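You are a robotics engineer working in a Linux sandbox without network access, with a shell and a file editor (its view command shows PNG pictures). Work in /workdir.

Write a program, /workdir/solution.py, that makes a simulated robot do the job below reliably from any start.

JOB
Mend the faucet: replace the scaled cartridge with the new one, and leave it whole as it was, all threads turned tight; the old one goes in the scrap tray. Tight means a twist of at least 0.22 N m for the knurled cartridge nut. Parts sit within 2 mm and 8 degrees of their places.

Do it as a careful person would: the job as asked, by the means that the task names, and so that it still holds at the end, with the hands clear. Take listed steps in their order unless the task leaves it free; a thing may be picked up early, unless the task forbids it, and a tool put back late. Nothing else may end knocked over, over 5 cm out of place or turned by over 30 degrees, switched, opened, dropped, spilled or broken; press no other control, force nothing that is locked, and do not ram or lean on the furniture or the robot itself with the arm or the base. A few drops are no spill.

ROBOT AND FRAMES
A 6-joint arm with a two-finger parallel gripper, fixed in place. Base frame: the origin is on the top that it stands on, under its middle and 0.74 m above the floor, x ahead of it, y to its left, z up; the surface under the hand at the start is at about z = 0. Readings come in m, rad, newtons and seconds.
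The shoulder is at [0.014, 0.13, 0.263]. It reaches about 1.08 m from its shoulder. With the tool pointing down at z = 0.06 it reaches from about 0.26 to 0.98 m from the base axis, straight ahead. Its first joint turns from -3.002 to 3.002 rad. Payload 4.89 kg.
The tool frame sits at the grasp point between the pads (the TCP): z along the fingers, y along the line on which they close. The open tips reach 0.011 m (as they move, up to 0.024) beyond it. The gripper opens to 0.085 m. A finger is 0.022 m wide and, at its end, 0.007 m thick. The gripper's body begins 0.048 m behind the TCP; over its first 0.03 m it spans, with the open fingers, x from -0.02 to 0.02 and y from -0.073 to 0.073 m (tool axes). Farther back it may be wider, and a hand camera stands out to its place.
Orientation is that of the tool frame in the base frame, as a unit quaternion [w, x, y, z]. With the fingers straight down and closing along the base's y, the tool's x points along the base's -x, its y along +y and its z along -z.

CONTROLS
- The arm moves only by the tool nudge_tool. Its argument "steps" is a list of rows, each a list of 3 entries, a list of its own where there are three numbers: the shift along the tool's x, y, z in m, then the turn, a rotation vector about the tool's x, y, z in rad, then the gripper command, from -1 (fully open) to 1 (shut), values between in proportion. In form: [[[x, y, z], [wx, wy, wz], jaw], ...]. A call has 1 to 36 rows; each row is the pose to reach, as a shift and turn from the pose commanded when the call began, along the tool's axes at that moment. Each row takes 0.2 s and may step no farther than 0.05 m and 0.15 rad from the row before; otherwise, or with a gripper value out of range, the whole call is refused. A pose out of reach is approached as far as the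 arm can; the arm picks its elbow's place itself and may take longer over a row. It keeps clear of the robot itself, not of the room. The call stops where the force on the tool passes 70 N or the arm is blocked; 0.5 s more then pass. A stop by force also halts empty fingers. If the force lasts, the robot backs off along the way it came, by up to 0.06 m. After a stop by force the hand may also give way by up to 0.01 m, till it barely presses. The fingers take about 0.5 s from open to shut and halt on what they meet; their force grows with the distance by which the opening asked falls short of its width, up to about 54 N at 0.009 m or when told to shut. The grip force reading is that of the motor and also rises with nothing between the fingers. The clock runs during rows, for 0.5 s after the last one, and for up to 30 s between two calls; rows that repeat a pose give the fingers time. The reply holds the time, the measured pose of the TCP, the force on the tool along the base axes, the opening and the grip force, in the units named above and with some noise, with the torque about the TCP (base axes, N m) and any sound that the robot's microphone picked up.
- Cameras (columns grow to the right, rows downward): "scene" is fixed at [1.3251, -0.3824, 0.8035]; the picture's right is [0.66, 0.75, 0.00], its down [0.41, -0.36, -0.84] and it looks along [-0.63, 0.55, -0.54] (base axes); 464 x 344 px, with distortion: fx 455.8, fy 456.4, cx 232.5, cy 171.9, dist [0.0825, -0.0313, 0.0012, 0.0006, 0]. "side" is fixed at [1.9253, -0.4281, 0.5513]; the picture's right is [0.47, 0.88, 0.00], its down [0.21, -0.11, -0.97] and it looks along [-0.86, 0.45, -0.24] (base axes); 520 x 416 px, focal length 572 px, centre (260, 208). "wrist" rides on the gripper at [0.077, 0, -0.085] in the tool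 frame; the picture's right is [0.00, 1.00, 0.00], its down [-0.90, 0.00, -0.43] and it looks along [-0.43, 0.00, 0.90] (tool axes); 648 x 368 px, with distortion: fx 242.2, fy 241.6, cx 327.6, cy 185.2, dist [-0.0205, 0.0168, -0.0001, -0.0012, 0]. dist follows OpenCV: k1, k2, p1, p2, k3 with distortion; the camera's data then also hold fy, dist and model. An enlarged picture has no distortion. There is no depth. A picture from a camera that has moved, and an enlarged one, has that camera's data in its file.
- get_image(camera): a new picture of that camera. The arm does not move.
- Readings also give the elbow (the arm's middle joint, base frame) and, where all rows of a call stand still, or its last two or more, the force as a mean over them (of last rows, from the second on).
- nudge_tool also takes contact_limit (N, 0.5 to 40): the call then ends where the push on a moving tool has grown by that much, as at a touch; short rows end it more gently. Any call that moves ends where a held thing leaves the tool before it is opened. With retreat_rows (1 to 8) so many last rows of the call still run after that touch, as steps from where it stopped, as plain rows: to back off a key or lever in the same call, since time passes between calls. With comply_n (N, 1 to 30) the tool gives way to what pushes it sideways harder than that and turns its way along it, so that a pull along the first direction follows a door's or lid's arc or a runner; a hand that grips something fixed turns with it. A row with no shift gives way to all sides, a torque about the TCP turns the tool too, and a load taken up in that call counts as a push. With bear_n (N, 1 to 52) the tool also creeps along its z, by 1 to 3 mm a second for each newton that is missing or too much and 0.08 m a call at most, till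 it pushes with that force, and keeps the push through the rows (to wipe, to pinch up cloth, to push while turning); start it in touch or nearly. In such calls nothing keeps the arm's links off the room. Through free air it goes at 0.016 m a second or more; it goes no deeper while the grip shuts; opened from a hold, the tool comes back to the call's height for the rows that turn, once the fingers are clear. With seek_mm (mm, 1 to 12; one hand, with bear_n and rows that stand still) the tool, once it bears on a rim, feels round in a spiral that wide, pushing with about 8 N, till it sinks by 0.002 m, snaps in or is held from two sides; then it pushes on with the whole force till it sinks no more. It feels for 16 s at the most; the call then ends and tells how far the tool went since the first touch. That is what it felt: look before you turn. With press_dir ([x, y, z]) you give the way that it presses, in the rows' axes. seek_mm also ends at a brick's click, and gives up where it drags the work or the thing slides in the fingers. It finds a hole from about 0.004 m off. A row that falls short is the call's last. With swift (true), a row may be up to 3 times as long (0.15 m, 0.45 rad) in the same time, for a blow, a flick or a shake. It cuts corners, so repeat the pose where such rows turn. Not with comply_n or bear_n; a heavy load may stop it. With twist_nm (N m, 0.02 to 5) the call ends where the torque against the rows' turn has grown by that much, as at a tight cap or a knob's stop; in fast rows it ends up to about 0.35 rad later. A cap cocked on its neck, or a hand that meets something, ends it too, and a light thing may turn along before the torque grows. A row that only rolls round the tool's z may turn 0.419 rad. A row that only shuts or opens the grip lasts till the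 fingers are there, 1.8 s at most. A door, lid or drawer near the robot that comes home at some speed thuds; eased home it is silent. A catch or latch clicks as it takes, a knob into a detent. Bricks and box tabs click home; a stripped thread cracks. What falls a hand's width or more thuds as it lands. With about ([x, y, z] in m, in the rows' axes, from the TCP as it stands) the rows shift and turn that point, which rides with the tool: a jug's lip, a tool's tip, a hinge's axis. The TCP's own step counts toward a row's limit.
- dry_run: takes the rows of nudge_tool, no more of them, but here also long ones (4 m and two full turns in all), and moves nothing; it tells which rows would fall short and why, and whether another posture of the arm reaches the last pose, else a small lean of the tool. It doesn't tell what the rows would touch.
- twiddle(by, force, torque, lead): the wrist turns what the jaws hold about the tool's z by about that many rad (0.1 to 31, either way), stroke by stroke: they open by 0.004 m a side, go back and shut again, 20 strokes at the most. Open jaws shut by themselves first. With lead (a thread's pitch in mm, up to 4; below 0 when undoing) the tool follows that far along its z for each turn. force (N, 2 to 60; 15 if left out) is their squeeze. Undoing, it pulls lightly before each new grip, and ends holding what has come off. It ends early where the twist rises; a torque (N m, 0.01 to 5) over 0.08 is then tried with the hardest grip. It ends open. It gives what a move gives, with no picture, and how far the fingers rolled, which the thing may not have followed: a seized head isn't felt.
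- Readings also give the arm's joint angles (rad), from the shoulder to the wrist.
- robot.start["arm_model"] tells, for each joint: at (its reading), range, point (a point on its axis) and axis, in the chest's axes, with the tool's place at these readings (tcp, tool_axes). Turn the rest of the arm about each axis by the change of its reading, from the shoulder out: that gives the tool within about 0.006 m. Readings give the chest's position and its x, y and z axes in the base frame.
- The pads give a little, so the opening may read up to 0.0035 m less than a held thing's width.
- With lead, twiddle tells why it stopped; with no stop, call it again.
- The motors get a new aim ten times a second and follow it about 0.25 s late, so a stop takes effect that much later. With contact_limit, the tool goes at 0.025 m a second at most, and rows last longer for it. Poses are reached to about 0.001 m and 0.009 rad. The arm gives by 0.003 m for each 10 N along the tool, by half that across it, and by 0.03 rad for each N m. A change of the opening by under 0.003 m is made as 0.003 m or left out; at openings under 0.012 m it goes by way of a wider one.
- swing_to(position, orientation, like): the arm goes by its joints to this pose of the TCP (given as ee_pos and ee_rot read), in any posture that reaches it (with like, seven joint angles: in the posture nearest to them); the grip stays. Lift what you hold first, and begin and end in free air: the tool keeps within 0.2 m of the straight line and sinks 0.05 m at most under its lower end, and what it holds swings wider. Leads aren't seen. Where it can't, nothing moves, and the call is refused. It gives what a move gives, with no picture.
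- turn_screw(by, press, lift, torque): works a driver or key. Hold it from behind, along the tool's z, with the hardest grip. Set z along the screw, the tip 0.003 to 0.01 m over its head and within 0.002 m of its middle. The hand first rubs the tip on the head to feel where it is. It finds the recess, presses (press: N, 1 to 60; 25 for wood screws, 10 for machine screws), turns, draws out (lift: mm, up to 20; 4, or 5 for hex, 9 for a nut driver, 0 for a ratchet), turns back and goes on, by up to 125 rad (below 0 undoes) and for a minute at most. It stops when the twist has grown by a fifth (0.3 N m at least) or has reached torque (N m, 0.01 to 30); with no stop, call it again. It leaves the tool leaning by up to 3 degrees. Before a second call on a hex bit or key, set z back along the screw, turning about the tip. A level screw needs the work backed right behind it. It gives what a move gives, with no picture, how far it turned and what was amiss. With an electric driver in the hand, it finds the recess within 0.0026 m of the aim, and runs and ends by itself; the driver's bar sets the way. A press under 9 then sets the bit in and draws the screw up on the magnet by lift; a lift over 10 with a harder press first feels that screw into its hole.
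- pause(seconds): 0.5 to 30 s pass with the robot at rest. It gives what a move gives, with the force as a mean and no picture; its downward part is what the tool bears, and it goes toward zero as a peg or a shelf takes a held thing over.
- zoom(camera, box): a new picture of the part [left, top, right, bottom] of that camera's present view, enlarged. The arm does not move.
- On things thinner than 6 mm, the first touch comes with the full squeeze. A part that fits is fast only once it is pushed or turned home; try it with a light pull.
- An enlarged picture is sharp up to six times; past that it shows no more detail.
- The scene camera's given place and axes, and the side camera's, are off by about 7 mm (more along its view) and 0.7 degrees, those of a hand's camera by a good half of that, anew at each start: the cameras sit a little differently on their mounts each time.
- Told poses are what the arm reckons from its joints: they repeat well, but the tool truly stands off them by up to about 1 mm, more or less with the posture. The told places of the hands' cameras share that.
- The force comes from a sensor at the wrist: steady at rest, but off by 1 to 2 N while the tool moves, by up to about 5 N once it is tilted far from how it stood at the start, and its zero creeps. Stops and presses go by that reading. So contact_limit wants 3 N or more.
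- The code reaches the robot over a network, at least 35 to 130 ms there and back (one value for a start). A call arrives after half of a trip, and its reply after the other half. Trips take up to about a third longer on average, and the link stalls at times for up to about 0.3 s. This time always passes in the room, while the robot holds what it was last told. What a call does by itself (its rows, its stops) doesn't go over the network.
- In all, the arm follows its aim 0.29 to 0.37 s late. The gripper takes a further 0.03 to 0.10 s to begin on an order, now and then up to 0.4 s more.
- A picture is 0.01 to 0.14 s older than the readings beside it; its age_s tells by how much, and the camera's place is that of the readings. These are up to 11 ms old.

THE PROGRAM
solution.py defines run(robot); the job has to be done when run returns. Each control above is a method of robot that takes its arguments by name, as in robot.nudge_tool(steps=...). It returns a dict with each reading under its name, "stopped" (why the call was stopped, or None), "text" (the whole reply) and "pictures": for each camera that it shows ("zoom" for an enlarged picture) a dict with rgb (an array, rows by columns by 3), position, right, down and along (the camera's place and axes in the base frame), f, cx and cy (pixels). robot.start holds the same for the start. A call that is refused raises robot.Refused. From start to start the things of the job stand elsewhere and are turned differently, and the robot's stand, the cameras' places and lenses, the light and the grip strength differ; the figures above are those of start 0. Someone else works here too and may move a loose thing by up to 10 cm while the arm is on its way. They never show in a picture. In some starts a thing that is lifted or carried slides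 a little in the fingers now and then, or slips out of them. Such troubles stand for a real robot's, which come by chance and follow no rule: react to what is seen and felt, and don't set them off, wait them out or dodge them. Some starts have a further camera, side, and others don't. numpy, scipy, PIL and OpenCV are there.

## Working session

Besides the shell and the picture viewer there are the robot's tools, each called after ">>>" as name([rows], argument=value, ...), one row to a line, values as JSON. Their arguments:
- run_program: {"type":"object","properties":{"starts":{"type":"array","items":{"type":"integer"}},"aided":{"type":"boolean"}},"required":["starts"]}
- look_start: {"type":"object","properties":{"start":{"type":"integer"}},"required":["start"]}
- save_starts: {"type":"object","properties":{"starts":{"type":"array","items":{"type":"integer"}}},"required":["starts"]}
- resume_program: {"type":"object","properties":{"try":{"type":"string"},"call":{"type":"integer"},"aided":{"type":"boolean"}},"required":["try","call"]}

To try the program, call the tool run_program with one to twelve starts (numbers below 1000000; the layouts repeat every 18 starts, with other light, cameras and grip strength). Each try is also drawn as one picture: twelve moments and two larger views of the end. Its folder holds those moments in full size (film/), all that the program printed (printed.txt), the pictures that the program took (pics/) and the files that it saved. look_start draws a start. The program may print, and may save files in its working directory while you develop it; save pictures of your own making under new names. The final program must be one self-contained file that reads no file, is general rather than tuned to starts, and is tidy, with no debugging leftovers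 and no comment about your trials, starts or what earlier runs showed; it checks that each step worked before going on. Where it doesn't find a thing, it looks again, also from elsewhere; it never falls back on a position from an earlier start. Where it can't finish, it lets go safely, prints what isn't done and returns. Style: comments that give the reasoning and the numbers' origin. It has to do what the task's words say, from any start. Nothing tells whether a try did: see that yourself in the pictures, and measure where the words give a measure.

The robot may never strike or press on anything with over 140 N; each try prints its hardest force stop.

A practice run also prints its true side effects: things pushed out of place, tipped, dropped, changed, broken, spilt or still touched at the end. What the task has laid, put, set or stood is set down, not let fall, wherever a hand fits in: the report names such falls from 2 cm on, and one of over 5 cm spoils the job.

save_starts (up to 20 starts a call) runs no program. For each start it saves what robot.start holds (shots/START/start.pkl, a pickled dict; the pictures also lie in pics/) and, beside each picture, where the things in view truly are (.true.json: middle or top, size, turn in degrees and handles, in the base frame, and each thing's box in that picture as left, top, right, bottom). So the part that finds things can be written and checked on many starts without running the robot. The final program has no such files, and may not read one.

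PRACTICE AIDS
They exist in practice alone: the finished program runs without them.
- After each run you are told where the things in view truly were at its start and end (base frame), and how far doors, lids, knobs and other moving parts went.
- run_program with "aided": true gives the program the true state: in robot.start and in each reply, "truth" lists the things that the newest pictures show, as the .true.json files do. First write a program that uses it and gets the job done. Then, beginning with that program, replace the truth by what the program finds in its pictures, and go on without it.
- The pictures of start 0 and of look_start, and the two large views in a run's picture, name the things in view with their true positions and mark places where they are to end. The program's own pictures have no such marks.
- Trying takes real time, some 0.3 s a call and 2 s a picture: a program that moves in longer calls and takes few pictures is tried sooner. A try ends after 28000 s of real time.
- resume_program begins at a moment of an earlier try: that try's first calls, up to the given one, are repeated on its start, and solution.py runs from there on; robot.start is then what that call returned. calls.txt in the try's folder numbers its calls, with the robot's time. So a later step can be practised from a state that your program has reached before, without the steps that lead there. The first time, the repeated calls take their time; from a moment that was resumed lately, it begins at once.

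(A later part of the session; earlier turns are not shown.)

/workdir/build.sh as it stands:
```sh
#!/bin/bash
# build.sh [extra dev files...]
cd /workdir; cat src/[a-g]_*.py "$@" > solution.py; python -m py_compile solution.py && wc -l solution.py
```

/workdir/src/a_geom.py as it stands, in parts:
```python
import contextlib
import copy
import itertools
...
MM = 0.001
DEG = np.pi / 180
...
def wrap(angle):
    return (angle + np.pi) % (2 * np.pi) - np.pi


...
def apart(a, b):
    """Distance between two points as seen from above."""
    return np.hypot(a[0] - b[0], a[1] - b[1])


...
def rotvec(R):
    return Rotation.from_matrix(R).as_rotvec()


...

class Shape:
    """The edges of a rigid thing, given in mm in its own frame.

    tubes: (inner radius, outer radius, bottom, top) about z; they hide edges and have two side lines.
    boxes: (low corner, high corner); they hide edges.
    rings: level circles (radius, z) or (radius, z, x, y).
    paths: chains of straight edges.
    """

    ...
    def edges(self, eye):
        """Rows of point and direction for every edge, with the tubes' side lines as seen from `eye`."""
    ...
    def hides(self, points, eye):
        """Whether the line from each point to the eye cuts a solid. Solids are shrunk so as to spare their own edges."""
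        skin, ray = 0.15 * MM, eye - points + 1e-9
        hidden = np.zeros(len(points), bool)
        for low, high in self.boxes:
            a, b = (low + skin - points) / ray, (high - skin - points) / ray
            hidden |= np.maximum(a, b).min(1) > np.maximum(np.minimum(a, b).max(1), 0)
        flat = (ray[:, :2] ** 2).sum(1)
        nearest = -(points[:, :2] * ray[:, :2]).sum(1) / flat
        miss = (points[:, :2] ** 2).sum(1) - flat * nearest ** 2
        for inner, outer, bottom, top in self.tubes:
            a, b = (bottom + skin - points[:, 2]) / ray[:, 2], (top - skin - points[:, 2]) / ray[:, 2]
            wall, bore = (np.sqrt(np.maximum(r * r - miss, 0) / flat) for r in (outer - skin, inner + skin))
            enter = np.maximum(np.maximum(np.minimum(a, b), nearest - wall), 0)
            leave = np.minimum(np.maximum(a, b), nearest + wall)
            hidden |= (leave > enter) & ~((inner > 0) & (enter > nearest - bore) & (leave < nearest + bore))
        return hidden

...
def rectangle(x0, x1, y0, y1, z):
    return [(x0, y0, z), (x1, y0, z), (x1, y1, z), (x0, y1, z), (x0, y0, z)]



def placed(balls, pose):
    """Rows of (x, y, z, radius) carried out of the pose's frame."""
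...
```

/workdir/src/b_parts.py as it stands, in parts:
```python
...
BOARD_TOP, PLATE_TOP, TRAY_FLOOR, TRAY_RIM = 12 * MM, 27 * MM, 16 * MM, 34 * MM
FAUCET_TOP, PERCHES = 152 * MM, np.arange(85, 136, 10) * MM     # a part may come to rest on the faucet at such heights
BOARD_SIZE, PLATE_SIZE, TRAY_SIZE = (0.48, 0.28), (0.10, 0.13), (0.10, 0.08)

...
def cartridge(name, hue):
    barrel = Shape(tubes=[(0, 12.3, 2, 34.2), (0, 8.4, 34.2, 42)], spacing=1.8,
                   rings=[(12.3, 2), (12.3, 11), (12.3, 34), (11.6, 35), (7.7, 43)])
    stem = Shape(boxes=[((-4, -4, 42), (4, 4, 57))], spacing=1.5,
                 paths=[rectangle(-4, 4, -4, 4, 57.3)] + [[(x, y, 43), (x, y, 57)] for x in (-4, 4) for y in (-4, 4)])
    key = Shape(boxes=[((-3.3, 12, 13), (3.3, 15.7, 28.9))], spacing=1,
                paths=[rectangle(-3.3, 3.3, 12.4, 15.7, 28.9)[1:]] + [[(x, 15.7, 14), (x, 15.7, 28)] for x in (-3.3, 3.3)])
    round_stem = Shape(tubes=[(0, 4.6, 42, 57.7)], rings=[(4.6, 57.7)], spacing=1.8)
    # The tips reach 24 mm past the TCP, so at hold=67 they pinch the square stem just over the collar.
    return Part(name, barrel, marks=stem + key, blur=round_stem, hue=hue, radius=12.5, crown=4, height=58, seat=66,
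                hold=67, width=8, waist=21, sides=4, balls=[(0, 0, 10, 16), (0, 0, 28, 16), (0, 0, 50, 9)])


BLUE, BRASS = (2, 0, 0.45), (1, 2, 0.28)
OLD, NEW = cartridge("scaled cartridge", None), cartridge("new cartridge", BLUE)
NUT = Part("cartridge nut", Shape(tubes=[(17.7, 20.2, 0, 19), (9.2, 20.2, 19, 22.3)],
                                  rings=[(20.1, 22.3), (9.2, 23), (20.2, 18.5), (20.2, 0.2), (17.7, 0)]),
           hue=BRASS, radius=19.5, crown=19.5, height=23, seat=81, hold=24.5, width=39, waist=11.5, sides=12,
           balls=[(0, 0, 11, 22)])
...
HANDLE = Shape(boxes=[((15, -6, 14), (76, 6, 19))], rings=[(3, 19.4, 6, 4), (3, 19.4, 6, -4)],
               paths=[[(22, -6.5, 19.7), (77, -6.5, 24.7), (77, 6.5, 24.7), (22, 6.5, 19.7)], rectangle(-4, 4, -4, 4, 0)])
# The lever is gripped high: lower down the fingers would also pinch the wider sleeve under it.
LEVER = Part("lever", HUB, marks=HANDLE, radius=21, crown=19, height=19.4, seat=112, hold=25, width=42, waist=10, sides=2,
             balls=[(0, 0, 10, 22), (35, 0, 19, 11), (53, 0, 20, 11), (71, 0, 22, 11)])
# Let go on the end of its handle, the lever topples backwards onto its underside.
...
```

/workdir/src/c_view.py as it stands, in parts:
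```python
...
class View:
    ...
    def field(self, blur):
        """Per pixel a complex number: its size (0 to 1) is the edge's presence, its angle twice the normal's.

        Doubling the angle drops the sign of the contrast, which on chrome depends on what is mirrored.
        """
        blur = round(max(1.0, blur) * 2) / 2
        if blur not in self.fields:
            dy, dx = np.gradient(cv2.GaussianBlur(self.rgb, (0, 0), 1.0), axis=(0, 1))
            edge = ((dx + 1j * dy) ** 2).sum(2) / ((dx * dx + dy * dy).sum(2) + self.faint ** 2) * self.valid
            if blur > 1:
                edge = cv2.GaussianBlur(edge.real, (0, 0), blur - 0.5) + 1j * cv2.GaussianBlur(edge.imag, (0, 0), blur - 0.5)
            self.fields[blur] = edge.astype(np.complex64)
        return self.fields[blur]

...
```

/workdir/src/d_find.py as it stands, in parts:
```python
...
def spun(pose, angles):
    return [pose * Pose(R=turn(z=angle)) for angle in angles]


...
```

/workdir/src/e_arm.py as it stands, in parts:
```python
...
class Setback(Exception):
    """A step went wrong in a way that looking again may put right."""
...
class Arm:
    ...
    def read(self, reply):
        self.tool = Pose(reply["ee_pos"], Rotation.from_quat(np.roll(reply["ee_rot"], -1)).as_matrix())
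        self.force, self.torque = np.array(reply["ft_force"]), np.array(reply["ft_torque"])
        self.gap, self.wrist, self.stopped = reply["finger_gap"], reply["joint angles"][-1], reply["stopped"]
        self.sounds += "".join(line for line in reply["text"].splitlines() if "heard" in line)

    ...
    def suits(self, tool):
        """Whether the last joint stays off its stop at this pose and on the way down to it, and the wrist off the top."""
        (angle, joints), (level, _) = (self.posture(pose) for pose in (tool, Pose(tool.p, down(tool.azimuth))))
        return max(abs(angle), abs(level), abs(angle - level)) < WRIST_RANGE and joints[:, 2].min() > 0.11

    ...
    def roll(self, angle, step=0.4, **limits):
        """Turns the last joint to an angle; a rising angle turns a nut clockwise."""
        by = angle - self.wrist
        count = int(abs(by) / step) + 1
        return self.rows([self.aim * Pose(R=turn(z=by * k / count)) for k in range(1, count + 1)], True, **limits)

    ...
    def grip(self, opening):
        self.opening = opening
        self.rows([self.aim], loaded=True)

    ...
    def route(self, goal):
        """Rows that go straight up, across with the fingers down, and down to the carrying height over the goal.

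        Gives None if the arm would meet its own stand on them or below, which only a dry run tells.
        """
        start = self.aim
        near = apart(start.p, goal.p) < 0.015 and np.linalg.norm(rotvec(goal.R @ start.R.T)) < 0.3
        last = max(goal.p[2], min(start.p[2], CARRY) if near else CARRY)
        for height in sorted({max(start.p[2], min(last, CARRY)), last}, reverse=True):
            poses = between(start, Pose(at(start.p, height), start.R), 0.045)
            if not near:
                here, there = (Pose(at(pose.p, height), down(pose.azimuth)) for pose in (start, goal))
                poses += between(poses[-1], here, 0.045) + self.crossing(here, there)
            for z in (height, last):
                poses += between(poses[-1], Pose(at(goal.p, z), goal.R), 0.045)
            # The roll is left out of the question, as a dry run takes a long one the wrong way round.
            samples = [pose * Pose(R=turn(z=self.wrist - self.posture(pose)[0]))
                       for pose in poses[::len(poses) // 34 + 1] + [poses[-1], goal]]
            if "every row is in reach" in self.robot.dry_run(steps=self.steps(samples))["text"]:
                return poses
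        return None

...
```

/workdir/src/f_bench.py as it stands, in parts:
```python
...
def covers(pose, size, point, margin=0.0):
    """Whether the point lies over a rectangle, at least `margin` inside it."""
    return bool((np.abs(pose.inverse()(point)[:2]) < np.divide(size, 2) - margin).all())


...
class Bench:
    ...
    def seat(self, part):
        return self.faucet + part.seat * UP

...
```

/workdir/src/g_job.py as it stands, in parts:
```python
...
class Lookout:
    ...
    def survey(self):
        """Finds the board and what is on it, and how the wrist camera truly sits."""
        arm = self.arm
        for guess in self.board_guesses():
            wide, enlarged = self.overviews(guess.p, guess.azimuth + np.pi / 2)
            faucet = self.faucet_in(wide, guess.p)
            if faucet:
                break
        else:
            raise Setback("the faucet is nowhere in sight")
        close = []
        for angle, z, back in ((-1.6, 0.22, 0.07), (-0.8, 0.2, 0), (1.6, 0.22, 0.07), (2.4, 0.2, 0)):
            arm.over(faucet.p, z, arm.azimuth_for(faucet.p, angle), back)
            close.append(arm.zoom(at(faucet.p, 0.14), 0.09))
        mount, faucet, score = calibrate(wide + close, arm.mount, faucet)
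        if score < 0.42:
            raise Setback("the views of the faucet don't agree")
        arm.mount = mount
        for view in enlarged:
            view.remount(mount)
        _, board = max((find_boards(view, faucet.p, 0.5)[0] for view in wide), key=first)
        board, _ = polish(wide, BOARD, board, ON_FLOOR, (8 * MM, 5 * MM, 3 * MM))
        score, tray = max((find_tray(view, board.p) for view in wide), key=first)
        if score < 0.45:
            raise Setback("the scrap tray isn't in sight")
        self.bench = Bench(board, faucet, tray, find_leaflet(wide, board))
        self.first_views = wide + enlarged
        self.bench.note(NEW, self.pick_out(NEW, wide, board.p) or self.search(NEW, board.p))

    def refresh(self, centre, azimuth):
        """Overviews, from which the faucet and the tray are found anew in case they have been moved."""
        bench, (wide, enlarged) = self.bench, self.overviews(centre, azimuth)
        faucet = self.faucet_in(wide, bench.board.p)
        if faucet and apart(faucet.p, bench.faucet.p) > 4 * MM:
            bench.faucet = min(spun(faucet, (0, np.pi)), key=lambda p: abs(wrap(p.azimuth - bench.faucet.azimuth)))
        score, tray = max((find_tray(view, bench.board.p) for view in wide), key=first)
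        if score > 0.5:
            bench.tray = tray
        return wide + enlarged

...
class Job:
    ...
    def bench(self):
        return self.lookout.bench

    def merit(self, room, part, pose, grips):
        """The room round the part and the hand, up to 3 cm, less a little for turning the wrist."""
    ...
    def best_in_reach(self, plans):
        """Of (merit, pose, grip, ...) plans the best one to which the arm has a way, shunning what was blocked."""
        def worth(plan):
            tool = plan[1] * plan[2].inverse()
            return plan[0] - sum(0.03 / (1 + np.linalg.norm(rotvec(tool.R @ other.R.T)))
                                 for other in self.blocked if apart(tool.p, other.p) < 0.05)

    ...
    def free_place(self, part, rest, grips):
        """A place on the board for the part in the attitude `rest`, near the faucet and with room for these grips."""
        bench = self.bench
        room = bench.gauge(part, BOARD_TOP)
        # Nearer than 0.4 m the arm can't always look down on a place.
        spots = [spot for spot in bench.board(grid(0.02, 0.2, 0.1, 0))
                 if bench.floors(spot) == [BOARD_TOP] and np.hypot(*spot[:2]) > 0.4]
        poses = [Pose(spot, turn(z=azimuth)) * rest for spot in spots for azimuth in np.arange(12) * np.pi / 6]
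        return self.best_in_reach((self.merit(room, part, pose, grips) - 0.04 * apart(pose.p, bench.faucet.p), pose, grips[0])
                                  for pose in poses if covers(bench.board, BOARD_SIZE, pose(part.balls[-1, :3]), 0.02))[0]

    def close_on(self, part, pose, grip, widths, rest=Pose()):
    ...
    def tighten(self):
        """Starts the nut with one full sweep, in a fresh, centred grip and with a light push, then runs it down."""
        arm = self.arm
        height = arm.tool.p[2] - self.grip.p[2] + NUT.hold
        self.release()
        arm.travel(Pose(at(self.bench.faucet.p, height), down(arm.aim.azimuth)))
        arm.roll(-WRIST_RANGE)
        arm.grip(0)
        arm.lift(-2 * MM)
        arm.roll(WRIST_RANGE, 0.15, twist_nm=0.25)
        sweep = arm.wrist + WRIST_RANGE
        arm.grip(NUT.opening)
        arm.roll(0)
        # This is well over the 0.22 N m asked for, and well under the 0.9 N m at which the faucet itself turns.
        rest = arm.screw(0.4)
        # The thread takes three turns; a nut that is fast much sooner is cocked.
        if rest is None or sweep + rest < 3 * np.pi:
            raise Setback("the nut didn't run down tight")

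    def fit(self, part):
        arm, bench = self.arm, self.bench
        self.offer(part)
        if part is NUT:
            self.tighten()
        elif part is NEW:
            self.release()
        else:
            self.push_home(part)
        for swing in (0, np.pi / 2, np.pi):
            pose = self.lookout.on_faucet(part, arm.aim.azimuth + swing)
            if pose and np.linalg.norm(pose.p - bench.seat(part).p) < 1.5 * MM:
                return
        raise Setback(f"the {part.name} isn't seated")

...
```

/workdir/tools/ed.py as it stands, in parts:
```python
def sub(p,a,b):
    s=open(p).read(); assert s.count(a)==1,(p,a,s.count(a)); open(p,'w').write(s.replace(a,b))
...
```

```bash
cd /workdir; grep -H TWIST runs/03*/log.txt | tail -50; for s in 100 105 101; do echo; echo "== $s"; awk '/== tighten/{f=1} f{print} /TWIST/{f=0}' runs/031_start$s/log.txt | cut -c1-330; done
```

```text
runs/031_start100/log.txt:[371]   TWIST -0.26 -0.24 -0.27 -0.02 -0.12 -0.15 0.13
runs/031_start101/log.txt:[486]   TWIST -0.09 -0.40 -0.95 -1.05 -0.80 -1.07 -1.04
runs/031_start102/log.txt:[381]   TWIST -0.76 -0.76 -0.92 -0.79 -0.62 -0.61 -0.74
runs/031_start103/log.txt:[561]   TWIST -0.55 -0.67 -0.70 -0.38 -0.65 -0.41 -0.58
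runs/031_start105/log.txt:[362]   TWIST -0.34 -0.18 -0.27 -0.20 0.08 -0.14 -0.01
runs/031_start106/log.txt:[380]   TWIST -0.35 -1.09 -0.95 -0.85 -1.17 -0.78 -0.54
runs/031_start107/log.txt:[658]   TWIST -0.05 -0.17 -0.95 -0.49 -1.06 -1.05 -1.02
runs/031_start108/log.txt:[535]   TWIST -0.56 -0.80 -0.91 -0.91 -0.90 -0.78 -0.83
runs/031_start94/log.txt:[415]   TWIST -0.14 -0.48 -0.60 -0.87 -0.89 -0.74 -0.60
runs/031_start97/log.txt:[366]   TWIST -0.35 -0.73 -0.93 -0.89 -0.94 -0.92 -0.86
runs/031_start98/log.txt:[458]   TWIST -0.71 -0.65 -0.53 -1.00 -0.57 -0.81 -0.84
runs/031_start99/log.txt:[397]   TWIST -0.70 -0.75 -0.32 -0.65 -0.63 -0.29 -0.38

== 100
[270] == tighten
[271]     p=(308.0 -530.6 122.1) az=-149 ln=0 q7=-1.91 F=(0.1 0.5 0.1) T=(-0.08 0.03 0.04) gap=52.9
[272]     p=(307.5 -531.5 122.3) az=-149 ln=0 q7=-1.91 F=(-0.5 0.1 0.0) T=(-0.01 -0.05 0.03) gap=52.9
[274]     p=(307.5 -531.6 122.1) az=-92 ln=0 q7=-2.91 F=(-0.2 0.3 0.5) T=(-0.07 0.00 0.05) gap=52.9
[275]     p=(307.3 -531.6 122.3) az=-92 ln=0 q7=-2.91 F=(0.0 0.4 0.1) T=(-0.08 0.02 0.06) gap=38.8
[276]     p=(307.3 -531.6 122.3) az=-92 ln=0 q7=-2.91 F=(-0.4 2.0 5.0) T=(-0.06 0.05 0.07) gap=38.8
[284]     p=(307.4 -531.4 120.8) az=-39 ln=0 q7=2.45 F=(-0.6 -0.9 0.1) T=(-0.21 0.22 0.02) gap=38.8
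[285]     p=(307.4 -531.4 120.7) az=-65 ln=0 q7=2.90 F=(0.4 -0.2 0.1) T=(0.02 0.07 0.05) gap=38.8
[286]     p=(307.4 -531.4 120.6) az=-65 ln=0 q7=2.90 F=(0.3 -0.2 0.0) T=(0.02 0.05 0.05) gap=52.9
[288]     p=(307.4 -531.3 120.4) az=102 ln=0 q7=-0.01 F=(-0.2 0.1 -0.5) T=(-0.02 -0.02 0.04) gap=52.9
[350]     p=(307.6 -532.0 117.0) az=111 ln=0 q7=-0.16 F=(0.3 0.1 0.0) T=(-0.02 0.04 0.04) gap=60.0 fingers rolled: 13.02 strokes: 7 stopped: the twist at the wrist rose to the torque asked for
[352]     p=(307.4 -532.0 117.3) az=111 ln=0 q7=-0.16 F=(2.6 0.5 0.5) T=(0.01 0.03 0.19) gap=38.8
[352]     p=(307.5 -532.0 117.2) az=111 ln=0 q7=-0.17 F=(-3.3 0.9 0.7) T=(-0.21 -0.02 -0.26) gap=38.8
[353]     p=(307.5 -532.0 117.2) az=113 ln=0 q7=-0.19 F=(0.8 0.2 0.4) T=(0.21 -0.66 -0.24) gap=38.8
[354]     p=(307.5 -532.0 117.2) az=114 ln=0 q7=-0.21 F=(-3.5 0.6 0.8) T=(-0.28 -0.12 -0.27) gap=38.8
[355]     p=(307.5 -532.0 117.1) az=115 ln=0 q7=-0.23 F=(2.0 1.7 0.8) T=(-0.34 0.86 -0.02) gap=38.8
[356]     p=(307.5 -532.0 117.1) az=116 ln=0 q7=-0.25 F=(0.4 0.1 0.6) T=(0.24 -0.61 -0.12) gap=38.8
[357]     p=(307.6 -532.0 117.1) az=117 ln=0 q7=-0.27 F=(-2.8 -0.7 0.1) T=(-0.15 0.01 -0.15) gap=38.8
[358]     p=(307.5 -532.0 117.1) az=119 ln=0 q7=-0.29 F=(3.2 1.9 0.4) T=(-0.23 0.63 0.13) gap=38.8
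[359]     p=(307.6 -532.0 117.1) az=119 ln=0 q7=-0.29 F=(0.2 0.3 0.2) T=(-0.05 0.03 0.05) gap=52.9
[371]     p=(307.5 -532.1 117.3) az=109 ln=0 q7=-0.12 F=(-0.2 0.0 -0.1) T=(-0.01 -0.01 0.04) gap=58.0 fingers rolled: 0.0 strokes: 2 stopped: the twist at the wrist rose to the torque asked for
[371]   TWIST -0.26 -0.24 -0.27 -0.02 -0.12 -0.15 0.13

== 105
[261] == tighten
[262]     p=(221.7 -485.6 121.7) az=-154 ln=0 q7=-1.96 F=(0.0 0.4 0.1) T=(-0.05 0.03 0.01) gap=53.6
[263]     p=(220.2 -485.7 121.6) az=-154 ln=0 q7=-1.97 F=(0.0 0.6 0.1) T=(-0.07 0.01 0.01) gap=53.6
[264]     p=(220.3 -485.7 121.5) az=-101 ln=0 q7=-2.91 F=(-0.2 0.6 0.1) T=(-0.08 0.01 0.01) gap=53.6
[266]     p=(221.2 -486.0 122.0) az=-101 ln=0 q7=-2.90 F=(-0.1 1.0 0.0) T=(-0.06 0.04 -0.02) gap=38.8
[267]     p=(221.2 -486.0 122.0) az=-101 ln=0 q7=-2.90 F=(0.1 2.4 5.3) T=(-0.04 0.07 -0.01) gap=38.8
[275]     p=(221.3 -486.1 120.7) az=-48 ln=0 q7=2.46 F=(3.0 -0.6 2.5) T=(0.01 0.04 0.03) gap=38.8
[276]     p=(221.2 -486.2 120.6) az=-73 ln=0 q7=2.90 F=(-0.3 0.2 3.8) T=(0.10 -0.01 0.05) gap=38.8
[277]     p=(221.1 -485.9 119.3) az=-73 ln=0 q7=2.90 F=(0.3 0.2 0.3) T=(-0.02 0.08 0.02) gap=52.8
[279]     p=(220.6 -485.4 119.5) az=93 ln=0 q7=0.00 F=(0.1 0.0 0.6) T=(0.02 0.03 0.01) gap=52.8
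[341]     p=(221.1 -485.3 116.1) az=104 ln=1 q7=-0.19 F=(-0.3 0.7 0.0) T=(-0.08 -0.03 0.00) gap=59.2 fingers rolled: 13.02 strokes: 7 stopped: the twist at the wrist rose to the torque asked for
[342]     p=(221.2 -485.2 116.3) az=104 ln=1 q7=-0.19 F=(-1.3 -0.1 0.3) T=(-0.20 0.10 -0.12) gap=39.2
[342]     p=(221.2 -485.2 116.3) az=105 ln=1 q7=-0.20 F=(-2.0 -1.8 0.3) T=(-0.23 0.26 -0.34) gap=39.2
[343]     p=(221.1 -485.2 116.3) az=106 ln=1 q7=-0.22 F=(3.3 1.4 0.3) T=(-0.20 0.12 -0.18) gap=39.2
[344]     p=(221.2 -485.2 116.2) az=107 ln=1 q7=-0.24 F=(2.3 0.1 0.1) T=(0.05 -0.25 -0.27) gap=39.2
[345]     p=(221.3 -485.2 116.2) az=109 ln=1 q7=-0.27 F=(-3.1 -1.7 0.9) T=(0.32 -0.71 -0.20) gap=39.2
[346]     p=(221.2 -485.2 116.2) az=110 ln=1 q7=-0.29 F=(2.6 1.4 -0.1) T=(-0.21 0.14 0.08) gap=39.2
[346]     p=(221.3 -485.2 116.2) az=111 ln=1 q7=-0.31 F=(-3.3 -1.8 -0.1) T=(0.35 -0.70 -0.14) gap=39.2
[347]     p=(221.2 -485.2 116.2) az=112 ln=1 q7=-0.33 F=(0.1 0.9 1.1) T=(0.25 -0.67 -0.01) gap=39.2
[348]     p=(221.2 -485.2 116.1) az=112 ln=1 q7=-0.33 F=(-0.2 -0.2 0.3) T=(0.04 -0.01 -0.01) gap=53.2
[362]     p=(221.4 -485.1 116.2) az=98 ln=1 q7=-0.09 F=(-0.1 -0.2 -0.1) T=(0.05 0.01 0.00) gap=58.0 fingers rolled: 0.157 strokes: 2 stopped: the twist at the wrist rose to the torque asked for
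[362]   TWIST -0.34 -0.18 -0.27 -0.20 0.08 -0.14 -0.01

== 101
[379] == tighten
[381]     p=(427.8 307.7 121.9) az=-42 ln=0 q7=-1.99 F=(-0.1 -0.3 0.4) T=(0.04 -0.02 0.01) gap=52.8
[382]     p=(428.7 307.3 121.9) az=-42 ln=0 q7=-2.00 F=(-0.4 -0.5 0.3) T=(0.05 -0.06 0.01) gap=52.8
[383]     p=(428.6 307.3 121.8) az=10 ln=0 q7=-2.90 F=(-0.2 -0.3 0.2) T=(0.04 -0.04 0.00) gap=52.8
[385]     p=(428.6 307.6 121.9) az=10 ln=0 q7=-2.90 F=(-0.4 0.0 0.6) T=(-0.02 -0.08 0.00) gap=40.0
[386]     p=(428.6 307.6 121.9) az=10 ln=0 q7=-2.90 F=(-2.0 -0.5 6.0) T=(-0.04 -0.06 -0.01) gap=40.0
[394]     p=(429.1 307.1 120.5) az=63 ln=0 q7=2.45 F=(-0.4 -0.8 3.0) T=(0.06 -0.03 0.05) gap=40.0
[395]     p=(428.9 307.4 120.4) az=37 ln=0 q7=2.90 F=(0.2 -0.3 0.6) T=(0.08 0.02 0.04) gap=40.0
[396]     p=(428.9 307.4 120.4) az=37 ln=0 q7=2.90 F=(-0.1 -0.6 0.2) T=(0.08 -0.02 0.01) gap=53.6
[399]     p=(428.7 307.4 120.2) az=-156 ln=0 q7=-0.00 F=(0.0 -0.8 0.0) T=(0.09 -0.01 0.02) gap=53.6
[463]     p=(429.5 308.8 117.3) az=-156 ln=0 q7=0.00 F=(-0.2 -0.6 -0.2) T=(0.08 -0.02 0.01) gap=59.2 fingers rolled: 13.387 strokes: 7 stopped: the twist at the wrist rose to the torque asked for
[465]     p=(429.5 308.8 117.4) az=-156 ln=0 q7=0.00 F=(0.7 1.0 -0.1) T=(-0.38 -0.37 0.30) gap=38.9
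[466]     p=(429.5 308.8 117.3) az=-156 ln=0 q7=-0.00 F=(-1.5 1.3 0.1) T=(-0.16 -0.42 -0.09) gap=38.9
[467]     p=(429.5 308.8 117.3) az=-156 ln=0 q7=-0.02 F=(-1.7 1.0 -0.3) T=(-0.52 -0.51 -0.40) gap=38.9
[468]     p=(429.4 308.8 117.2) az=-155 ln=0 q7=-0.03 F=(-0.6 -0.7 0.4) T=(-0.14 -0.12 -0.95) gap=38.9
[469]     p=(429.3 308.8 117.2) az=-154 ln=0 q7=-0.05 F=(-0.5 -0.5 0.2) T=(-0.14 -0.27 -1.05) gap=39.1
[470]     p=(429.4 308.7 117.1) az=-152 ln=0 q7=-0.07 F=(-1.3 1.9 -0.2) T=(-0.21 -0.37 -0.80) gap=39.1
[471]     p=(429.3 308.7 117.0) az=-151 ln=0 q7=-0.09 F=(1.1 -0.9 -0.2) T=(0.20 -0.09 -1.07) gap=39.1
[472]     p=(429.3 308.8 117.0) az=-150 ln=0 q7=-0.11 F=(1.9 -0.7 -0.5) T=(0.44 0.11 -1.04) gap=39.1
[473]     p=(429.3 308.8 116.9) az=-150 ln=0 q7=-0.12 F=(-0.3 -0.5 -0.2) T=(0.08 -0.04 0.03) gap=53.2
[486]     p=(429.3 309.0 117.1) az=-153 ln=0 q7=-0.06 F=(-0.2 -0.2 -0.2) T=(0.03 -0.02 0.01) gap=58.0 fingers rolled: 0.0 strokes: 2 stopped: the twist at the wrist rose to the torque asked for
[486]   TWIST -0.09 -0.40 -0.95 -1.05 -0.80 -1.07 -1.04
```

```bash
cd /workdir; cat tools/ed.py; grep -h "^\[[0-9]*\] CAL" runs/0[23]*/log.txt | awk '{print $3}' | sort -n | head -20 | tr '\n' ' '; echo; grep -h "^\[[0-9]*\] CAL" runs/0[23]*/log.txt | wc -l; grep -h "ONFAUCET" runs/03*/log.txt | cut -c1-170 | awk '$0 !~ /None/' | grep "new cart" | tail -30; awk 'length>120{print FILENAME": "FNR": "length}' src/[a-g]_*.py
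```

```text
def sub(p,a,b):
    s=open(p).read(); assert s.count(a)==1,(p,a,s.count(a)); open(p,'w').write(s.replace(a,b))
def cut(p,a,b,new):
    s=open(p).read(); i=s.index(a); j=s.index(b,i); open(p,'w').write(s[:i]+new+s[j:])
G,P,V,F,A,B,J,D=['/workdir/src/'+x+'.py' for x in 'a_geom b_parts c_view d_find e_arm f_bench g_job z_dev'.split()]
0.39 0.40 0.43 0.46 0.46 0.47 0.47 0.47 0.47 0.47 0.48 0.48 0.48 0.48 0.48 0.48 0.48 0.48 0.49 0.49 
90
[457] ONFAUCET new cartridge 0.74 off seat (0.3 -0.2 1.9) (421.2 233.7 79.9) az=-139.3 tilt=0.6 ERR (-0.8 0.5 1.9) -0.3 truetilt=0
[462] ONFAUCET new cartridge 0.76 off seat (0.2 0.2 0.5) (421.2 233.9 78.5) az=-138.5 tilt=0.8 ERR (-0.8 0.8 0.5) 0.5 truetilt=0
[594] ONFAUCET new cartridge 0.77 off seat (-0.3 0.2 1.3) (384.8 171.7 79.3) az=-93.9 tilt=0.9 ERR (0.3 0.6 1.3) 0.1 truetilt=0
[242] ONFAUCET new cartridge 0.81 off seat (0.2 0.4 0.7) (307.8 -531.1 78.7) az=16.3 tilt=0.9 ERR (0.3 0.4 0.7) -0.7 truetilt=0
[351] ONFAUCET new cartridge 0.55 off seat (0.2 -0.0 -1.0) (428.6 307.1 77.0) az=-86.2 tilt=0.3 ERR (-0.9 -0.8 -1.0) 0.8 truetilt=0
[228] ONFAUCET new cartridge 0.71 off seat (0.1 -0.2 0.6) (291.7 -510.6 78.6) az=26.7 tilt=0.6 ERR (-0.9 -0.3 0.6) -0.3 truetilt=0
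[237] ONFAUCET new cartridge 0.83 off seat (-0.4 -0.2 0.7) (388.0 304.4 78.7) az=-106.1 tilt=0.4 ERR (-0.6 0.0 0.7) -1.1 truetilt=0
[231] ONFAUCET new cartridge 0.79 off seat (0.1 -0.4 2.1) (220.7 -486.3 80.1) az=-154.5 tilt=1.0 ERR (-0.6 -0.7 2.1) -0.5 truetilt=0
[233] ONFAUCET new cartridge 0.77 off seat (-0.0 0.3 0.6) (220.7 -485.9 78.6) az=-154.3 tilt=0.4 ERR (-0.6 -0.2 0.6) -0.3 truetilt=0
[244] ONFAUCET new cartridge 0.68 off seat (-0.2 -0.0 0.3) (318.4 246.7 78.3) az=-82.6 tilt=0.0 ERR (-1.1 -0.1 0.3) 0.4 truetilt=0
[425] ONFAUCET new cartridge 0.79 off seat (-0.1 -0.4 1.6) (364.9 170.0 79.6) az=-123.1 tilt=1.0 ERR (0.2 -0.8 1.6) -0.1 truetilt=0
[428] ONFAUCET new cartridge 0.80 off seat (0.3 -0.2 1.6) (365.1 170.5 79.6) az=-122.6 tilt=1.6 ERR (0.3 -0.3 1.6) 0.4 truetilt=0
[432] ONFAUCET new cartridge 0.77 off seat (-0.2 0.1 1.5) (364.6 170.7 79.5) az=-122.8 tilt=0.7 ERR (-0.2 -0.1 1.5) 0.2 truetilt=0
[436] ONFAUCET new cartridge 0.77 off seat (-0.2 0.1 1.5) (364.6 170.8 79.5) az=-122.8 tilt=0.8 ERR (-0.1 -0.1 1.5) 0.2 truetilt=0
[457] ONFAUCET new cartridge 0.75 off seat (-0.2 0.2 1.6) (364.9 170.6 79.6) az=-122.7 tilt=0.9 ERR (0.1 -0.2 1.6) 0.3 truetilt=0
[460] ONFAUCET new cartridge 0.79 off seat (-0.1 -0.5 1.4) (364.9 170.0 79.4) az=-123.4 tilt=0.6 ERR (0.1 -0.8 1.4) -0.4 truetilt=0
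[464] ONFAUCET new cartridge 0.75 off seat (0.4 0.2 1.6) (365.2 170.5 79.6) az=-122.1 tilt=1.3 ERR (0.5 -0.3 1.6) 0.9 truetilt=0
[467] ONFAUCET new cartridge 0.73 off seat (0.3 0.1 1.7) (365.3 170.3 79.7) az=-122.2 tilt=1.5 ERR (0.5 -0.5 1.7) 0.8 truetilt=0
[488] ONFAUCET new cartridge 0.77 off seat (0.4 0.2 1.4) (365.3 170.7 79.4) az=-121.9 tilt=1.0 ERR (0.6 -0.1 1.4) 0.1 truetilt=0
[492] ONFAUCET new cartridge 0.75 off seat (-0.2 0.1 1.9) (364.6 170.5 79.9) az=-122.8 tilt=0.8 ERR (-0.1 -0.3 1.9) -0.8 truetilt=0
[496] ONFAUCET new cartridge 0.80 off seat (0.3 -0.2 1.7) (365.1 170.3 79.7) az=-122.4 tilt=1.6 ERR (0.3 -0.5 1.7) -0.4 truetilt=0
[499] ONFAUCET new cartridge 0.78 off seat (0.2 -0.1 1.6) (365.1 170.4 79.6) az=-122.4 tilt=1.7 ERR (0.3 -0.4 1.6) -0.4 truetilt=0
[520] ONFAUCET new cartridge 0.81 off seat (0.3 -0.2 1.4) (364.8 170.4 79.4) az=-122.8 tilt=1.6 ERR (0.1 -0.5 1.4) 0.2 truetilt=0
[394] ONFAUCET new cartridge 0.79 off seat (0.4 -0.0 2.2) (521.6 334.9 80.2) az=-96.2 tilt=0.9 ERR (1.1 -0.2 2.2) -0.2 truetilt=0
[399] ONFAUCET new cartridge 0.76 off seat (-0.2 0.2 -0.0) (520.8 335.3 78.0) az=-95.7 tilt=0.8 ERR (0.2 0.2 -0.0) 0.3 truetilt=0
[234] ONFAUCET new cartridge 0.77 off seat (-0.3 0.1 1.1) (410.9 219.9 79.1) az=-97.6 tilt=0.6 ERR (-1.6 0.7 1.1) 0.4 truetilt=0
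[226] ONFAUCET new cartridge 0.73 off seat (0.1 0.2 0.5) (462.5 304.3 78.5) az=-80.9 tilt=0.9 ERR (0.0 -0.5 0.5) 1.1 truetilt=0
[232] ONFAUCET new cartridge 0.73 off seat (-0.1 -0.2 1.7) (394.4 254.1 79.7) az=-49.1 tilt=0.4 ERR (-1.5 -0.9 1.7) -1.1 truetilt=0
[235] ONFAUCET new cartridge 0.76 off seat (0.2 -0.2 1.2) (394.9 254.5 79.2) az=-48.1 tilt=0.8 ERR (-1.0 -0.5 1.2) -0.1 truetilt=0
[266] ONFAUCET new cartridge 0.84 off seat (-0.3 -0.1 0.7) (414.3 162.2 78.7) az=-108.1 tilt=0.4 ERR (0.7 -0.2 0.7) -1.1 truetilt=0
src/a_geom.py: 128: 121
src/b_parts.py: 60: 123
src/b_parts.py: 79: 122
src/b_parts.py: 81: 122
src/c_view.py: 100: 125
src/e_arm.py: 74: 122
src/g_job.py: 263: 126
src/g_job.py: 264: 122
```

```bash
cd /workdir; cat > /tmp/e.py <<'EOF'
import sys; sys.path.insert(0,'tools')
from ed import *
sub(G,'''import contextlib
import copy''','''"""Mends the mixer faucet: takes off lever, sleeve and nut, swaps the cartridge and puts the parts back.

Things are found by laying edge models of them over the wrist camera's pictures. The faucet, seen from several
sides, also tells how that camera truly sits. Each part is looked at before it is gripped and after it is let go,
so a step that has gone wrong can simply be run again: it finds its part wherever that now is, stands it up if it
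has fallen over, and goes on.
"""

import contextlib
import copy''')
sub(G,'''        """Whether the line from each point to the eye cuts a solid. Solids are shrunk so as to spare their own edges."""''',
'''        """Whether the line from each point to the eye cuts a solid. Solids are shrunk to spare their own edges."""''')
sub(G,''' (x0, y0, z)]



def placed''',''' (x0, y0, z)]


def placed''')
sub(P,'''                paths=[rectangle(-3.3, 3.3, 12.4, 15.7, 28.9)[1:]] + [[(x, 15.7, 14), (x, 15.7, 28)] for x in (-3.3, 3.3)])''',
'''                paths=[rectangle(-3.3, 3.3, 12.4, 15.7, 28.9)[1:]]
                + [[(x, 15.7, 14), (x, 15.7, 28)] for x in (-3.3, 3.3)])''')
sub(P,'''               paths=[[(22, -6.5, 19.7), (77, -6.5, 24.7), (77, 6.5, 24.7), (22, 6.5, 19.7)], rectangle(-4, 4, -4, 4, 0)])''',
'''               paths=[[(22, -6.5, 19.7), (77, -6.5, 24.7), (77, 6.5, 24.7), (22, 6.5, 19.7)],
                      rectangle(-4, 4, -4, 4, 0)])''')
sub(P,'''hold=25, width=42, waist=10, sides=2,
             balls=''','''hold=25, width=42, waist=10,
             sides=2, balls=''')
sub(P,'''FAUCET_TOP, PERCHES = 152 * MM, np.arange(85, 136, 10) * MM     # a part may come to rest on the faucet at such heights
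''','''FAUCET_TOP = 152 * MM
PERCHES = np.arange(85, 136, 10) * MM   # heights at which a fallen part may come to rest on the faucet
''')
sub(P,'''BLUE, BRASS = (2, 0, 0.45), (1, 2, 0.28)
''','''# Blue against red, and green against blue: ratios well beyond what a camera's colour cast makes of grey.
BLUE, BRASS = (2, 0, 0.45), (1, 2, 0.28)
''')
sub(V,'''                edge = cv2.GaussianBlur(edge.real, (0, 0), blur - 0.5) + 1j * cv2.GaussianBlur(edge.imag, (0, 0), blur - 0.5)
''','''                real, imag = (cv2.GaussianBlur(half, (0, 0), blur - 0.5) for half in (edge.real, edge.imag))
                edge = real + 1j * imag
''')
sub(A,'''        """Whether the last joint stays off its stop at this pose and on the way down to it, and the wrist off the top."""''',
'''        """Whether the last joint stays off its stop at this pose and on the way to it, and the wrist off the top."""''')
sub(J,'''        return self.best_in_reach((self.merit(room, part, pose, grips) - 0.04 * apart(pose.p, bench.faucet.p), pose, grips[0])
                                  for pose in poses if covers(bench.board, BOARD_SIZE, pose(part.balls[-1, :3]), 0.02))[0]
''','''        plans = [(self.merit(room, part, pose, grips) - 0.04 * apart(pose.p, bench.faucet.p), pose, grips[0])
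                 for pose in poses if covers(bench.board, BOARD_SIZE, pose(part.balls[-1, :3]), 0.02)]
        return self.best_in_reach(plans)[0]
''')
sub(J,'''        if score < 0.42:
            raise Setback("the views of the faucet don't agree")''','''        # The wide views show the faucet small, so they score lower than close ones.
        if score < 0.35:
            raise Setback("the views of the faucet don't agree")''')
sub(J,'''        if faucet and apart(faucet.p, bench.faucet.p) > 4 * MM:
            bench.faucet = min(spun(faucet, (0, np.pi)), key=lambda p: abs(wrap(p.azimuth - bench.faucet.azimuth)))
''','''        if faucet:
            faucet = min(spun(faucet, (0, np.pi)), key=lambda pose: swing_between(pose, bench.faucet))
            # An overview is coarser than the pose known so far, which stands unless it is plainly wrong.
            if apart(faucet.p, bench.faucet.p) > 4 * MM or swing_between(faucet, bench.faucet) > 5 * DEG:
                bench.faucet = faucet
''')
sub(G,'''class Shape:''','''def swing_between(a, b):
    """The angle by which two poses are turned against each other."""
    return np.linalg.norm(rotvec(a.R @ b.R.T))


class Shape:''')
sub(J,'''sum(0.03 / (1 + np.linalg.norm(rotvec(tool.R @ other.R.T)))''','''sum(0.03 / (1 + swing_between(tool, other))''')
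sub(A,'''np.linalg.norm(rotvec(goal.R @ start.R.T)) < 0.3''','''swing_between(goal, start) < 0.3''')
sub(J,'''            raise Setback("the nut didn't run down tight")
''','''            raise Setback("the nut didn't run down tight")
        # The twist is read with a chatter of about 0.2 N m, so a short, slow turn in the hardest grip makes sure.
        arm.grip(0)
        arm.roll(arm.wrist + 0.1, 0.025, twist_nm=0.55)
        arm.grip(NUT.opening)
''')
sub(J,'''            if pose and np.linalg.norm(pose.p - bench.seat(part).p) < 1.5 * MM:''','''            # One view tells the height to about 2 mm; a part that isn't home stands higher by 5 mm or more.
            if pose and np.linalg.norm(pose.p - bench.seat(part).p) < 3 * MM:''')
EOF
python /tmp/e.py; tail -c 200 src/a_geom.py | cat -A | tail -4; head -3 src/b_parts.py | cat -A | cut -c1-60; ./build.sh src/z_dev.py; python - <<'EOF'
import re
s=''.join(open(f'/workdir/src/{n}.py').read() for n in 'a_geom b_parts c_view d_find e_arm f_bench g_job'.split())
for m in re.finditer(r'\n{4,}',s): print('4+ newlines at line',s[:m.start()].count('\n'))
for m in re.finditer(r'[^\n]\n\n?(def |class |# -----)',s):
    print('few blank', s[:m.start()].count('\n'), repr(s[m.start()-30:m.end()+20]))
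EOF
```

```text
$
def placed(balls, pose):$
    """Rows of (x, y, z, radius) carried out of the pose's frame."""$
    return np.column_stack([pose(balls[:, :3]), balls[:, 3]])$
$
# ----------------------------------------------------------
# Sizes are in mm, measured on enlarged pictures from the wr
1747 solution.py
4+ newlines at line 695
few blank 24 '---------------------- geometry\n\ndef unit(azimuth):\n    r'
few blank 183 'se(balls[:, :3]), balls[:, 3]])\n\n# -------------------------'
few blank 285 '---------------------- pictures\n\ndef finger_reach(gap):\n '
few blank 935 '--------------------- the bench\n\ndef covers(pose, size, p'
few blank 1198 '---------------------- handling\n\ndef upright_grips(part):'
```

```bash
cd /workdir; cat > /tmp/e.py <<'EOF'
import sys; sys.path.insert(0,'tools')
from ed import *
sub(J,'''            # One view tells the height to about 2 mm; a part that isn't home stands higher by 5 mm or more.
''','''            # The snap or the twist has told that it is home. This tells that it stayed, within one view's 2 mm error.
''')
sub(J,'''            # The snap or the twist has told that it is home. This tells that it stayed, within one view's 2 mm error.
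''','''            # One view tells the height only to about 2 mm; a key that has missed its slot stands 10 mm too high.
''')
for i,p in enumerate([G,P,V,F,A,B,J]):
    s=open(p).read().strip('\n')+'\n'
    open(p,'w').write(('\n\n' if i else '')+s)
EOF
python /tmp/e.py; ./build.sh src/z_dev.py; sed -n 280,290p solution.py; grep -n "^# ------" solution.py; head -8 src/d_find.py; head -5 src/c_view.py
```

```text
1747 solution.py

def under(part):
    """What is on the body before this part goes on."""
    order = [NEW, NUT, SLEEVE, LEVER]
    return [] if part is OLD else order[:order.index(part)]


# ---------------------------------------------------------------- pictures

def finger_reach(gap):
    """How far the tips stand beyond the TCP: they swing on an arc from 11 mm (open) to 24 mm (shut)."""
25:# ---------------------------------------------------------------- geometry
187:# ---------------------------------------------------------------- the things of the job
287:# ---------------------------------------------------------------- pictures
700:# ---------------------------------------------------------------- the arm
936:# ---------------------------------------------------------------- the bench
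1009:# ---------------------------------------------------------------- seeing with the arm
1199:# ---------------------------------------------------------------- handling


def best_pose(views, shape, poses, shifts, slack):
    """The best of all poses and shifts, and its score."""
    table = np.array([np.mean([view.scores(shape, pose, shifts, slack) for view in views], 0) for pose in poses])
    which, shift = np.unravel_index(table.argmax(), table.shape)
    return poses[which] + shifts[shift], table[which, shift]



# ---------------------------------------------------------------- pictures

def finger_reach(gap):
```

>>> run_program(starts=[100,105,107,109,110,111], aided=true)

```text
start 100: the program ran to its end; ended at 478 s after 287 calls; force stops 0; side effects: none; picture: runs/032_start100/film.png
truly, at the start (base frame, m): mixer faucet body middle [0.339, -0.522, 0.057], turned 107.0 degrees; new cartridge middle [0.314, -0.226, 0.041], turned -114.0 degrees; faucet sleeve middle [0.308, -0.532, 0.105], turned 107.0 degrees; mixer faucet lever middle [0.335, -0.524, 0.137], turned 107.0 degrees; mixer scrap top [0.434, -0.295, 0.016], turned 83.0 degrees; mesh strainer middle [0.5, -0.06, 0.01], turned 81.0 degrees; scrap tray middle [0.434, -0.295, 0.023], turned 83.0 degrees
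truly, at the end (base frame, m): mixer faucet body middle [0.339, -0.522, 0.057], turned 107.0 degrees; new cartridge middle [0.307, -0.53, 0.107], turned 107.0 degrees; faucet sleeve middle [0.308, -0.532, 0.105], turned 107.0 degrees; mixer faucet lever middle [0.335, -0.524, 0.137], turned 105.0 degrees; scaled cartridge middle [0.433, -0.294, 0.045], turned 114.0 degrees; mixer scrap top [0.434, -0.295, 0.016], turned 83.0 degrees; mesh strainer middle [0.5, -0.06, 0.01], turned 81.0 degrees; scrap tray middle [0.434, -0.295, 0.023], turned 83.0 degrees
The faucet is mended.

start 105: the program ran to its end; ended at 564 s after 336 calls; force stops 0; side effects: none; picture: runs/032_start105/film.png
truly, at the start (base frame, m): mixer faucet body middle [0.192, -0.5, 0.057], turned -64.0 degrees; new cartridge middle [0.293, -0.65, 0.041], turned -152.0 degrees; faucet sleeve middle [0.221, -0.486, 0.105], turned -64.0 degrees; mixer faucet lever middle [0.196, -0.498, 0.137], turned -64.0 degrees; mixer scrap top [0.236, -0.753, 0.016], turned 44.0 degrees; nail brush middle [0.61, 0.105, 0.011], turned 170.0 degrees; salts carton middle [0.495, 0.105, 0.01], turned -175.0 degrees; balm tin middle [0.605, 0.185, 0.01], turned 90.0 degrees; lavender soap middle [0.49, 0.185, 0.011], turned 175.0 degrees; teal gift box inner wall middle [0.56, 0.279, 0.002], turned to -0.0 degrees (shut 90.0, open 0.0); teal gift box wall top middle [0.56, 0.307, 0.002], turned to -0.0 degrees (shut 90.0, open 0.0)
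truly, at the end (base frame, m): mixer faucet body middle [0.193, -0.5, 0.057], turned -63.0 degrees; new cartridge middle [0.223, -0.487, 0.107], turned -63.0 degrees; faucet sleeve middle [0.222, -0.485, 0.105], turned 147.0 degrees; mixer faucet lever middle [0.197, -0.498, 0.137], turned -63.0 degrees; scaled cartridge middle [0.236, -0.754, 0.045], turned -75.0 degrees; mixer scrap top [0.236, -0.753, 0.016], turned 44.0 degrees; nail brush middle [0.61, 0.105, 0.011], turned 170.0 degrees; salts carton middle [0.495, 0.105, 0.01], turned -175.0 degrees; balm tin middle [0.605, 0.185, 0.01], turned 90.0 degrees; lavender soap middle [0.49, 0.185, 0.011], turned 175.0 degrees; teal gift box inner wall middle [0.56, 0.279, 0.002], turned to -0.0 degrees (shut 90.0, open 0.0)
truly, parts that move: teal gift box inner wall turns from 90 (shut) to 0 (open) degrees: -0 at the start, -0 to -0 on the way, -0 at the end; teal gift box wall top turns from 90 (shut) to 0 (open) degrees: -0 at the start, -0 to -0 on the way, -0 at the end
Setback: the sleeve isn't to be seen
The faucet is mended.

start 107: the program ran to its end; ended at 673 s after 355 calls; force stops 0; side effects: none; picture: runs/032_start107/film.png
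truly, at the start (base frame, m): mixer faucet body middle [0.346, 0.143, 0.057], turned -33.0 degrees; new cartridge middle [0.457, 0.394, 0.023], turned 176.0 degrees; faucet sleeve middle [0.364, 0.171, 0.105], turned -33.0 degrees; mixer faucet lever middle [0.349, 0.147, 0.137], turned -33.0 degrees; mixer scrap top [0.596, 0.223, 0.016], turned -92.0 degrees
truly, at the end (base frame, m): mixer faucet body middle [0.347, 0.144, 0.057], turned -32.0 degrees; new cartridge middle [0.365, 0.171, 0.107], turned -31.0 degrees; faucet sleeve middle [0.364, 0.172, 0.105], turned -31.0 degrees; mixer faucet lever middle [0.349, 0.148, 0.137], turned -32.0 degrees; scaled cartridge middle [0.598, 0.221, 0.045], turned -33.0 degrees; mixer scrap top [0.597, 0.223, 0.016], turned -92.0 degrees
Setback: the lever isn't to be seen
The faucet is mended.

start 109: the program ran to its end; ended at 499 s after 293 calls; force stops 0; side effects: none; picture: runs/032_start109/film.png
truly, at the start (base frame, m): mixer faucet body middle [0.467, 0.208, 0.057], turned -9.0 degrees; new cartridge middle [0.64, 0.343, 0.041], turned -143.0 degrees; faucet sleeve middle [0.472, 0.24, 0.105], turned -9.0 degrees; mixer faucet lever middle [0.468, 0.212, 0.137], turned -9.0 degrees; mixer scrap top [0.443, 0.376, 0.016], turned -61.0 degrees; faucet leaflet middle [0.455, 0.582, 0.133], turned 0.0 degrees
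truly, at the end (base frame, m): mixer faucet body middle [0.467, 0.208, 0.057], turned -8.0 degrees; new cartridge middle [0.474, 0.24, 0.107], turned -8.0 degrees; faucet sleeve middle [0.472, 0.241, 0.105], turned -8.0 degrees; mixer faucet lever middle [0.468, 0.212, 0.137], turned -8.0 degrees; scaled cartridge middle [0.446, 0.375, 0.045], turned 0.0 degrees; mixer scrap top [0.443, 0.376, 0.016], turned -61.0 degrees; faucet leaflet middle [0.455, 0.582, 0.133], turned 0.0 degrees
The faucet is mended.

start 110: the program ran to its end; ended at 446 s after 277 calls; force stops 0; side effects: none; picture: runs/032_start110/film.png
truly, at the start (base frame, m): mixer faucet body middle [0.378, 0.122, 0.057], turned 25.0 degrees; new cartridge middle [0.616, 0.183, 0.041], turned 104.0 degrees; faucet sleeve middle [0.364, 0.152, 0.105], turned 25.0 degrees; mixer faucet lever middle [0.376, 0.126, 0.137], turned 25.0 degrees; mixer scrap top [0.617, 0.054, 0.016], turned 115.0 degrees; beige work board middle [0.457, 0.122, 0.006], turned -16.0 degrees; scrap tray middle [0.617, 0.054, 0.023], turned 115.0 degrees; faucet leaflet middle [0.455, 0.471, 0.133], turned 9.0 degrees
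truly, at the end (base frame, m): mixer faucet body middle [0.377, 0.123, 0.057], turned 25.0 degrees; new cartridge middle [0.364, 0.153, 0.107], turned 25.0 degrees; faucet sleeve middle [0.363, 0.152, 0.105], turned 26.0 degrees; mixer faucet lever middle [0.375, 0.127, 0.137], turned 25.0 degrees; scaled cartridge middle [0.618, 0.055, 0.045], turned 24.0 degrees; mixer scrap top [0.617, 0.054, 0.016], turned 115.0 degrees; beige work board middle [0.457, 0.122, 0.006], turned -16.0 degrees; scrap tray middle [0.617, 0.054, 0.023], turned 115.0 degrees; faucet leaflet middle [0.455, 0.471, 0.133], turned 9.0 degrees
The faucet is mended.

start 111: the program ran to its end; ended at 488 s after 301 calls; force stops 0; side effects: none; picture: runs/032_start111/film.png
truly, at the start (base frame, m): mixer faucet body middle [0.391, 0.299, 0.057], turned -55.0 degrees; new cartridge middle [0.644, 0.324, 0.041], turned 168.0 degrees; faucet sleeve middle [0.418, 0.318, 0.105], turned -55.0 degrees; mixer faucet lever middle [0.394, 0.302, 0.137], turned -55.0 degrees; mixer scrap top [0.6, 0.219, 0.016], turned -2.0 degrees; scrap tray middle [0.6, 0.219, 0.023], turned -2.0 degrees; mesh strainer middle [0.74, 0.1, 0.01], turned -9.0 degrees; beige work board middle [0.437, 0.285, 0.006], turned -2.0 degrees
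truly, at the end (base frame, m): mixer faucet body middle [0.391, 0.3, 0.057], turned -55.0 degrees; new cartridge middle [0.419, 0.317, 0.107], turned -55.0 degrees; faucet sleeve middle [0.418, 0.319, 0.105], turned -57.0 degrees; mixer faucet lever middle [0.395, 0.302, 0.137], turned -55.0 degrees; scaled cartridge middle [0.602, 0.218, 0.045], turned -63.0 degrees; mixer scrap top [0.6, 0.219, 0.016], turned -2.0 degrees; scrap tray middle [0.6, 0.219, 0.023], turned -2.0 degrees; mesh strainer middle [0.74, 0.1, 0.01], turned -9.0 degrees; beige work board middle [0.437, 0.285, 0.006], turned -2.0 degrees
The faucet is mended.
```

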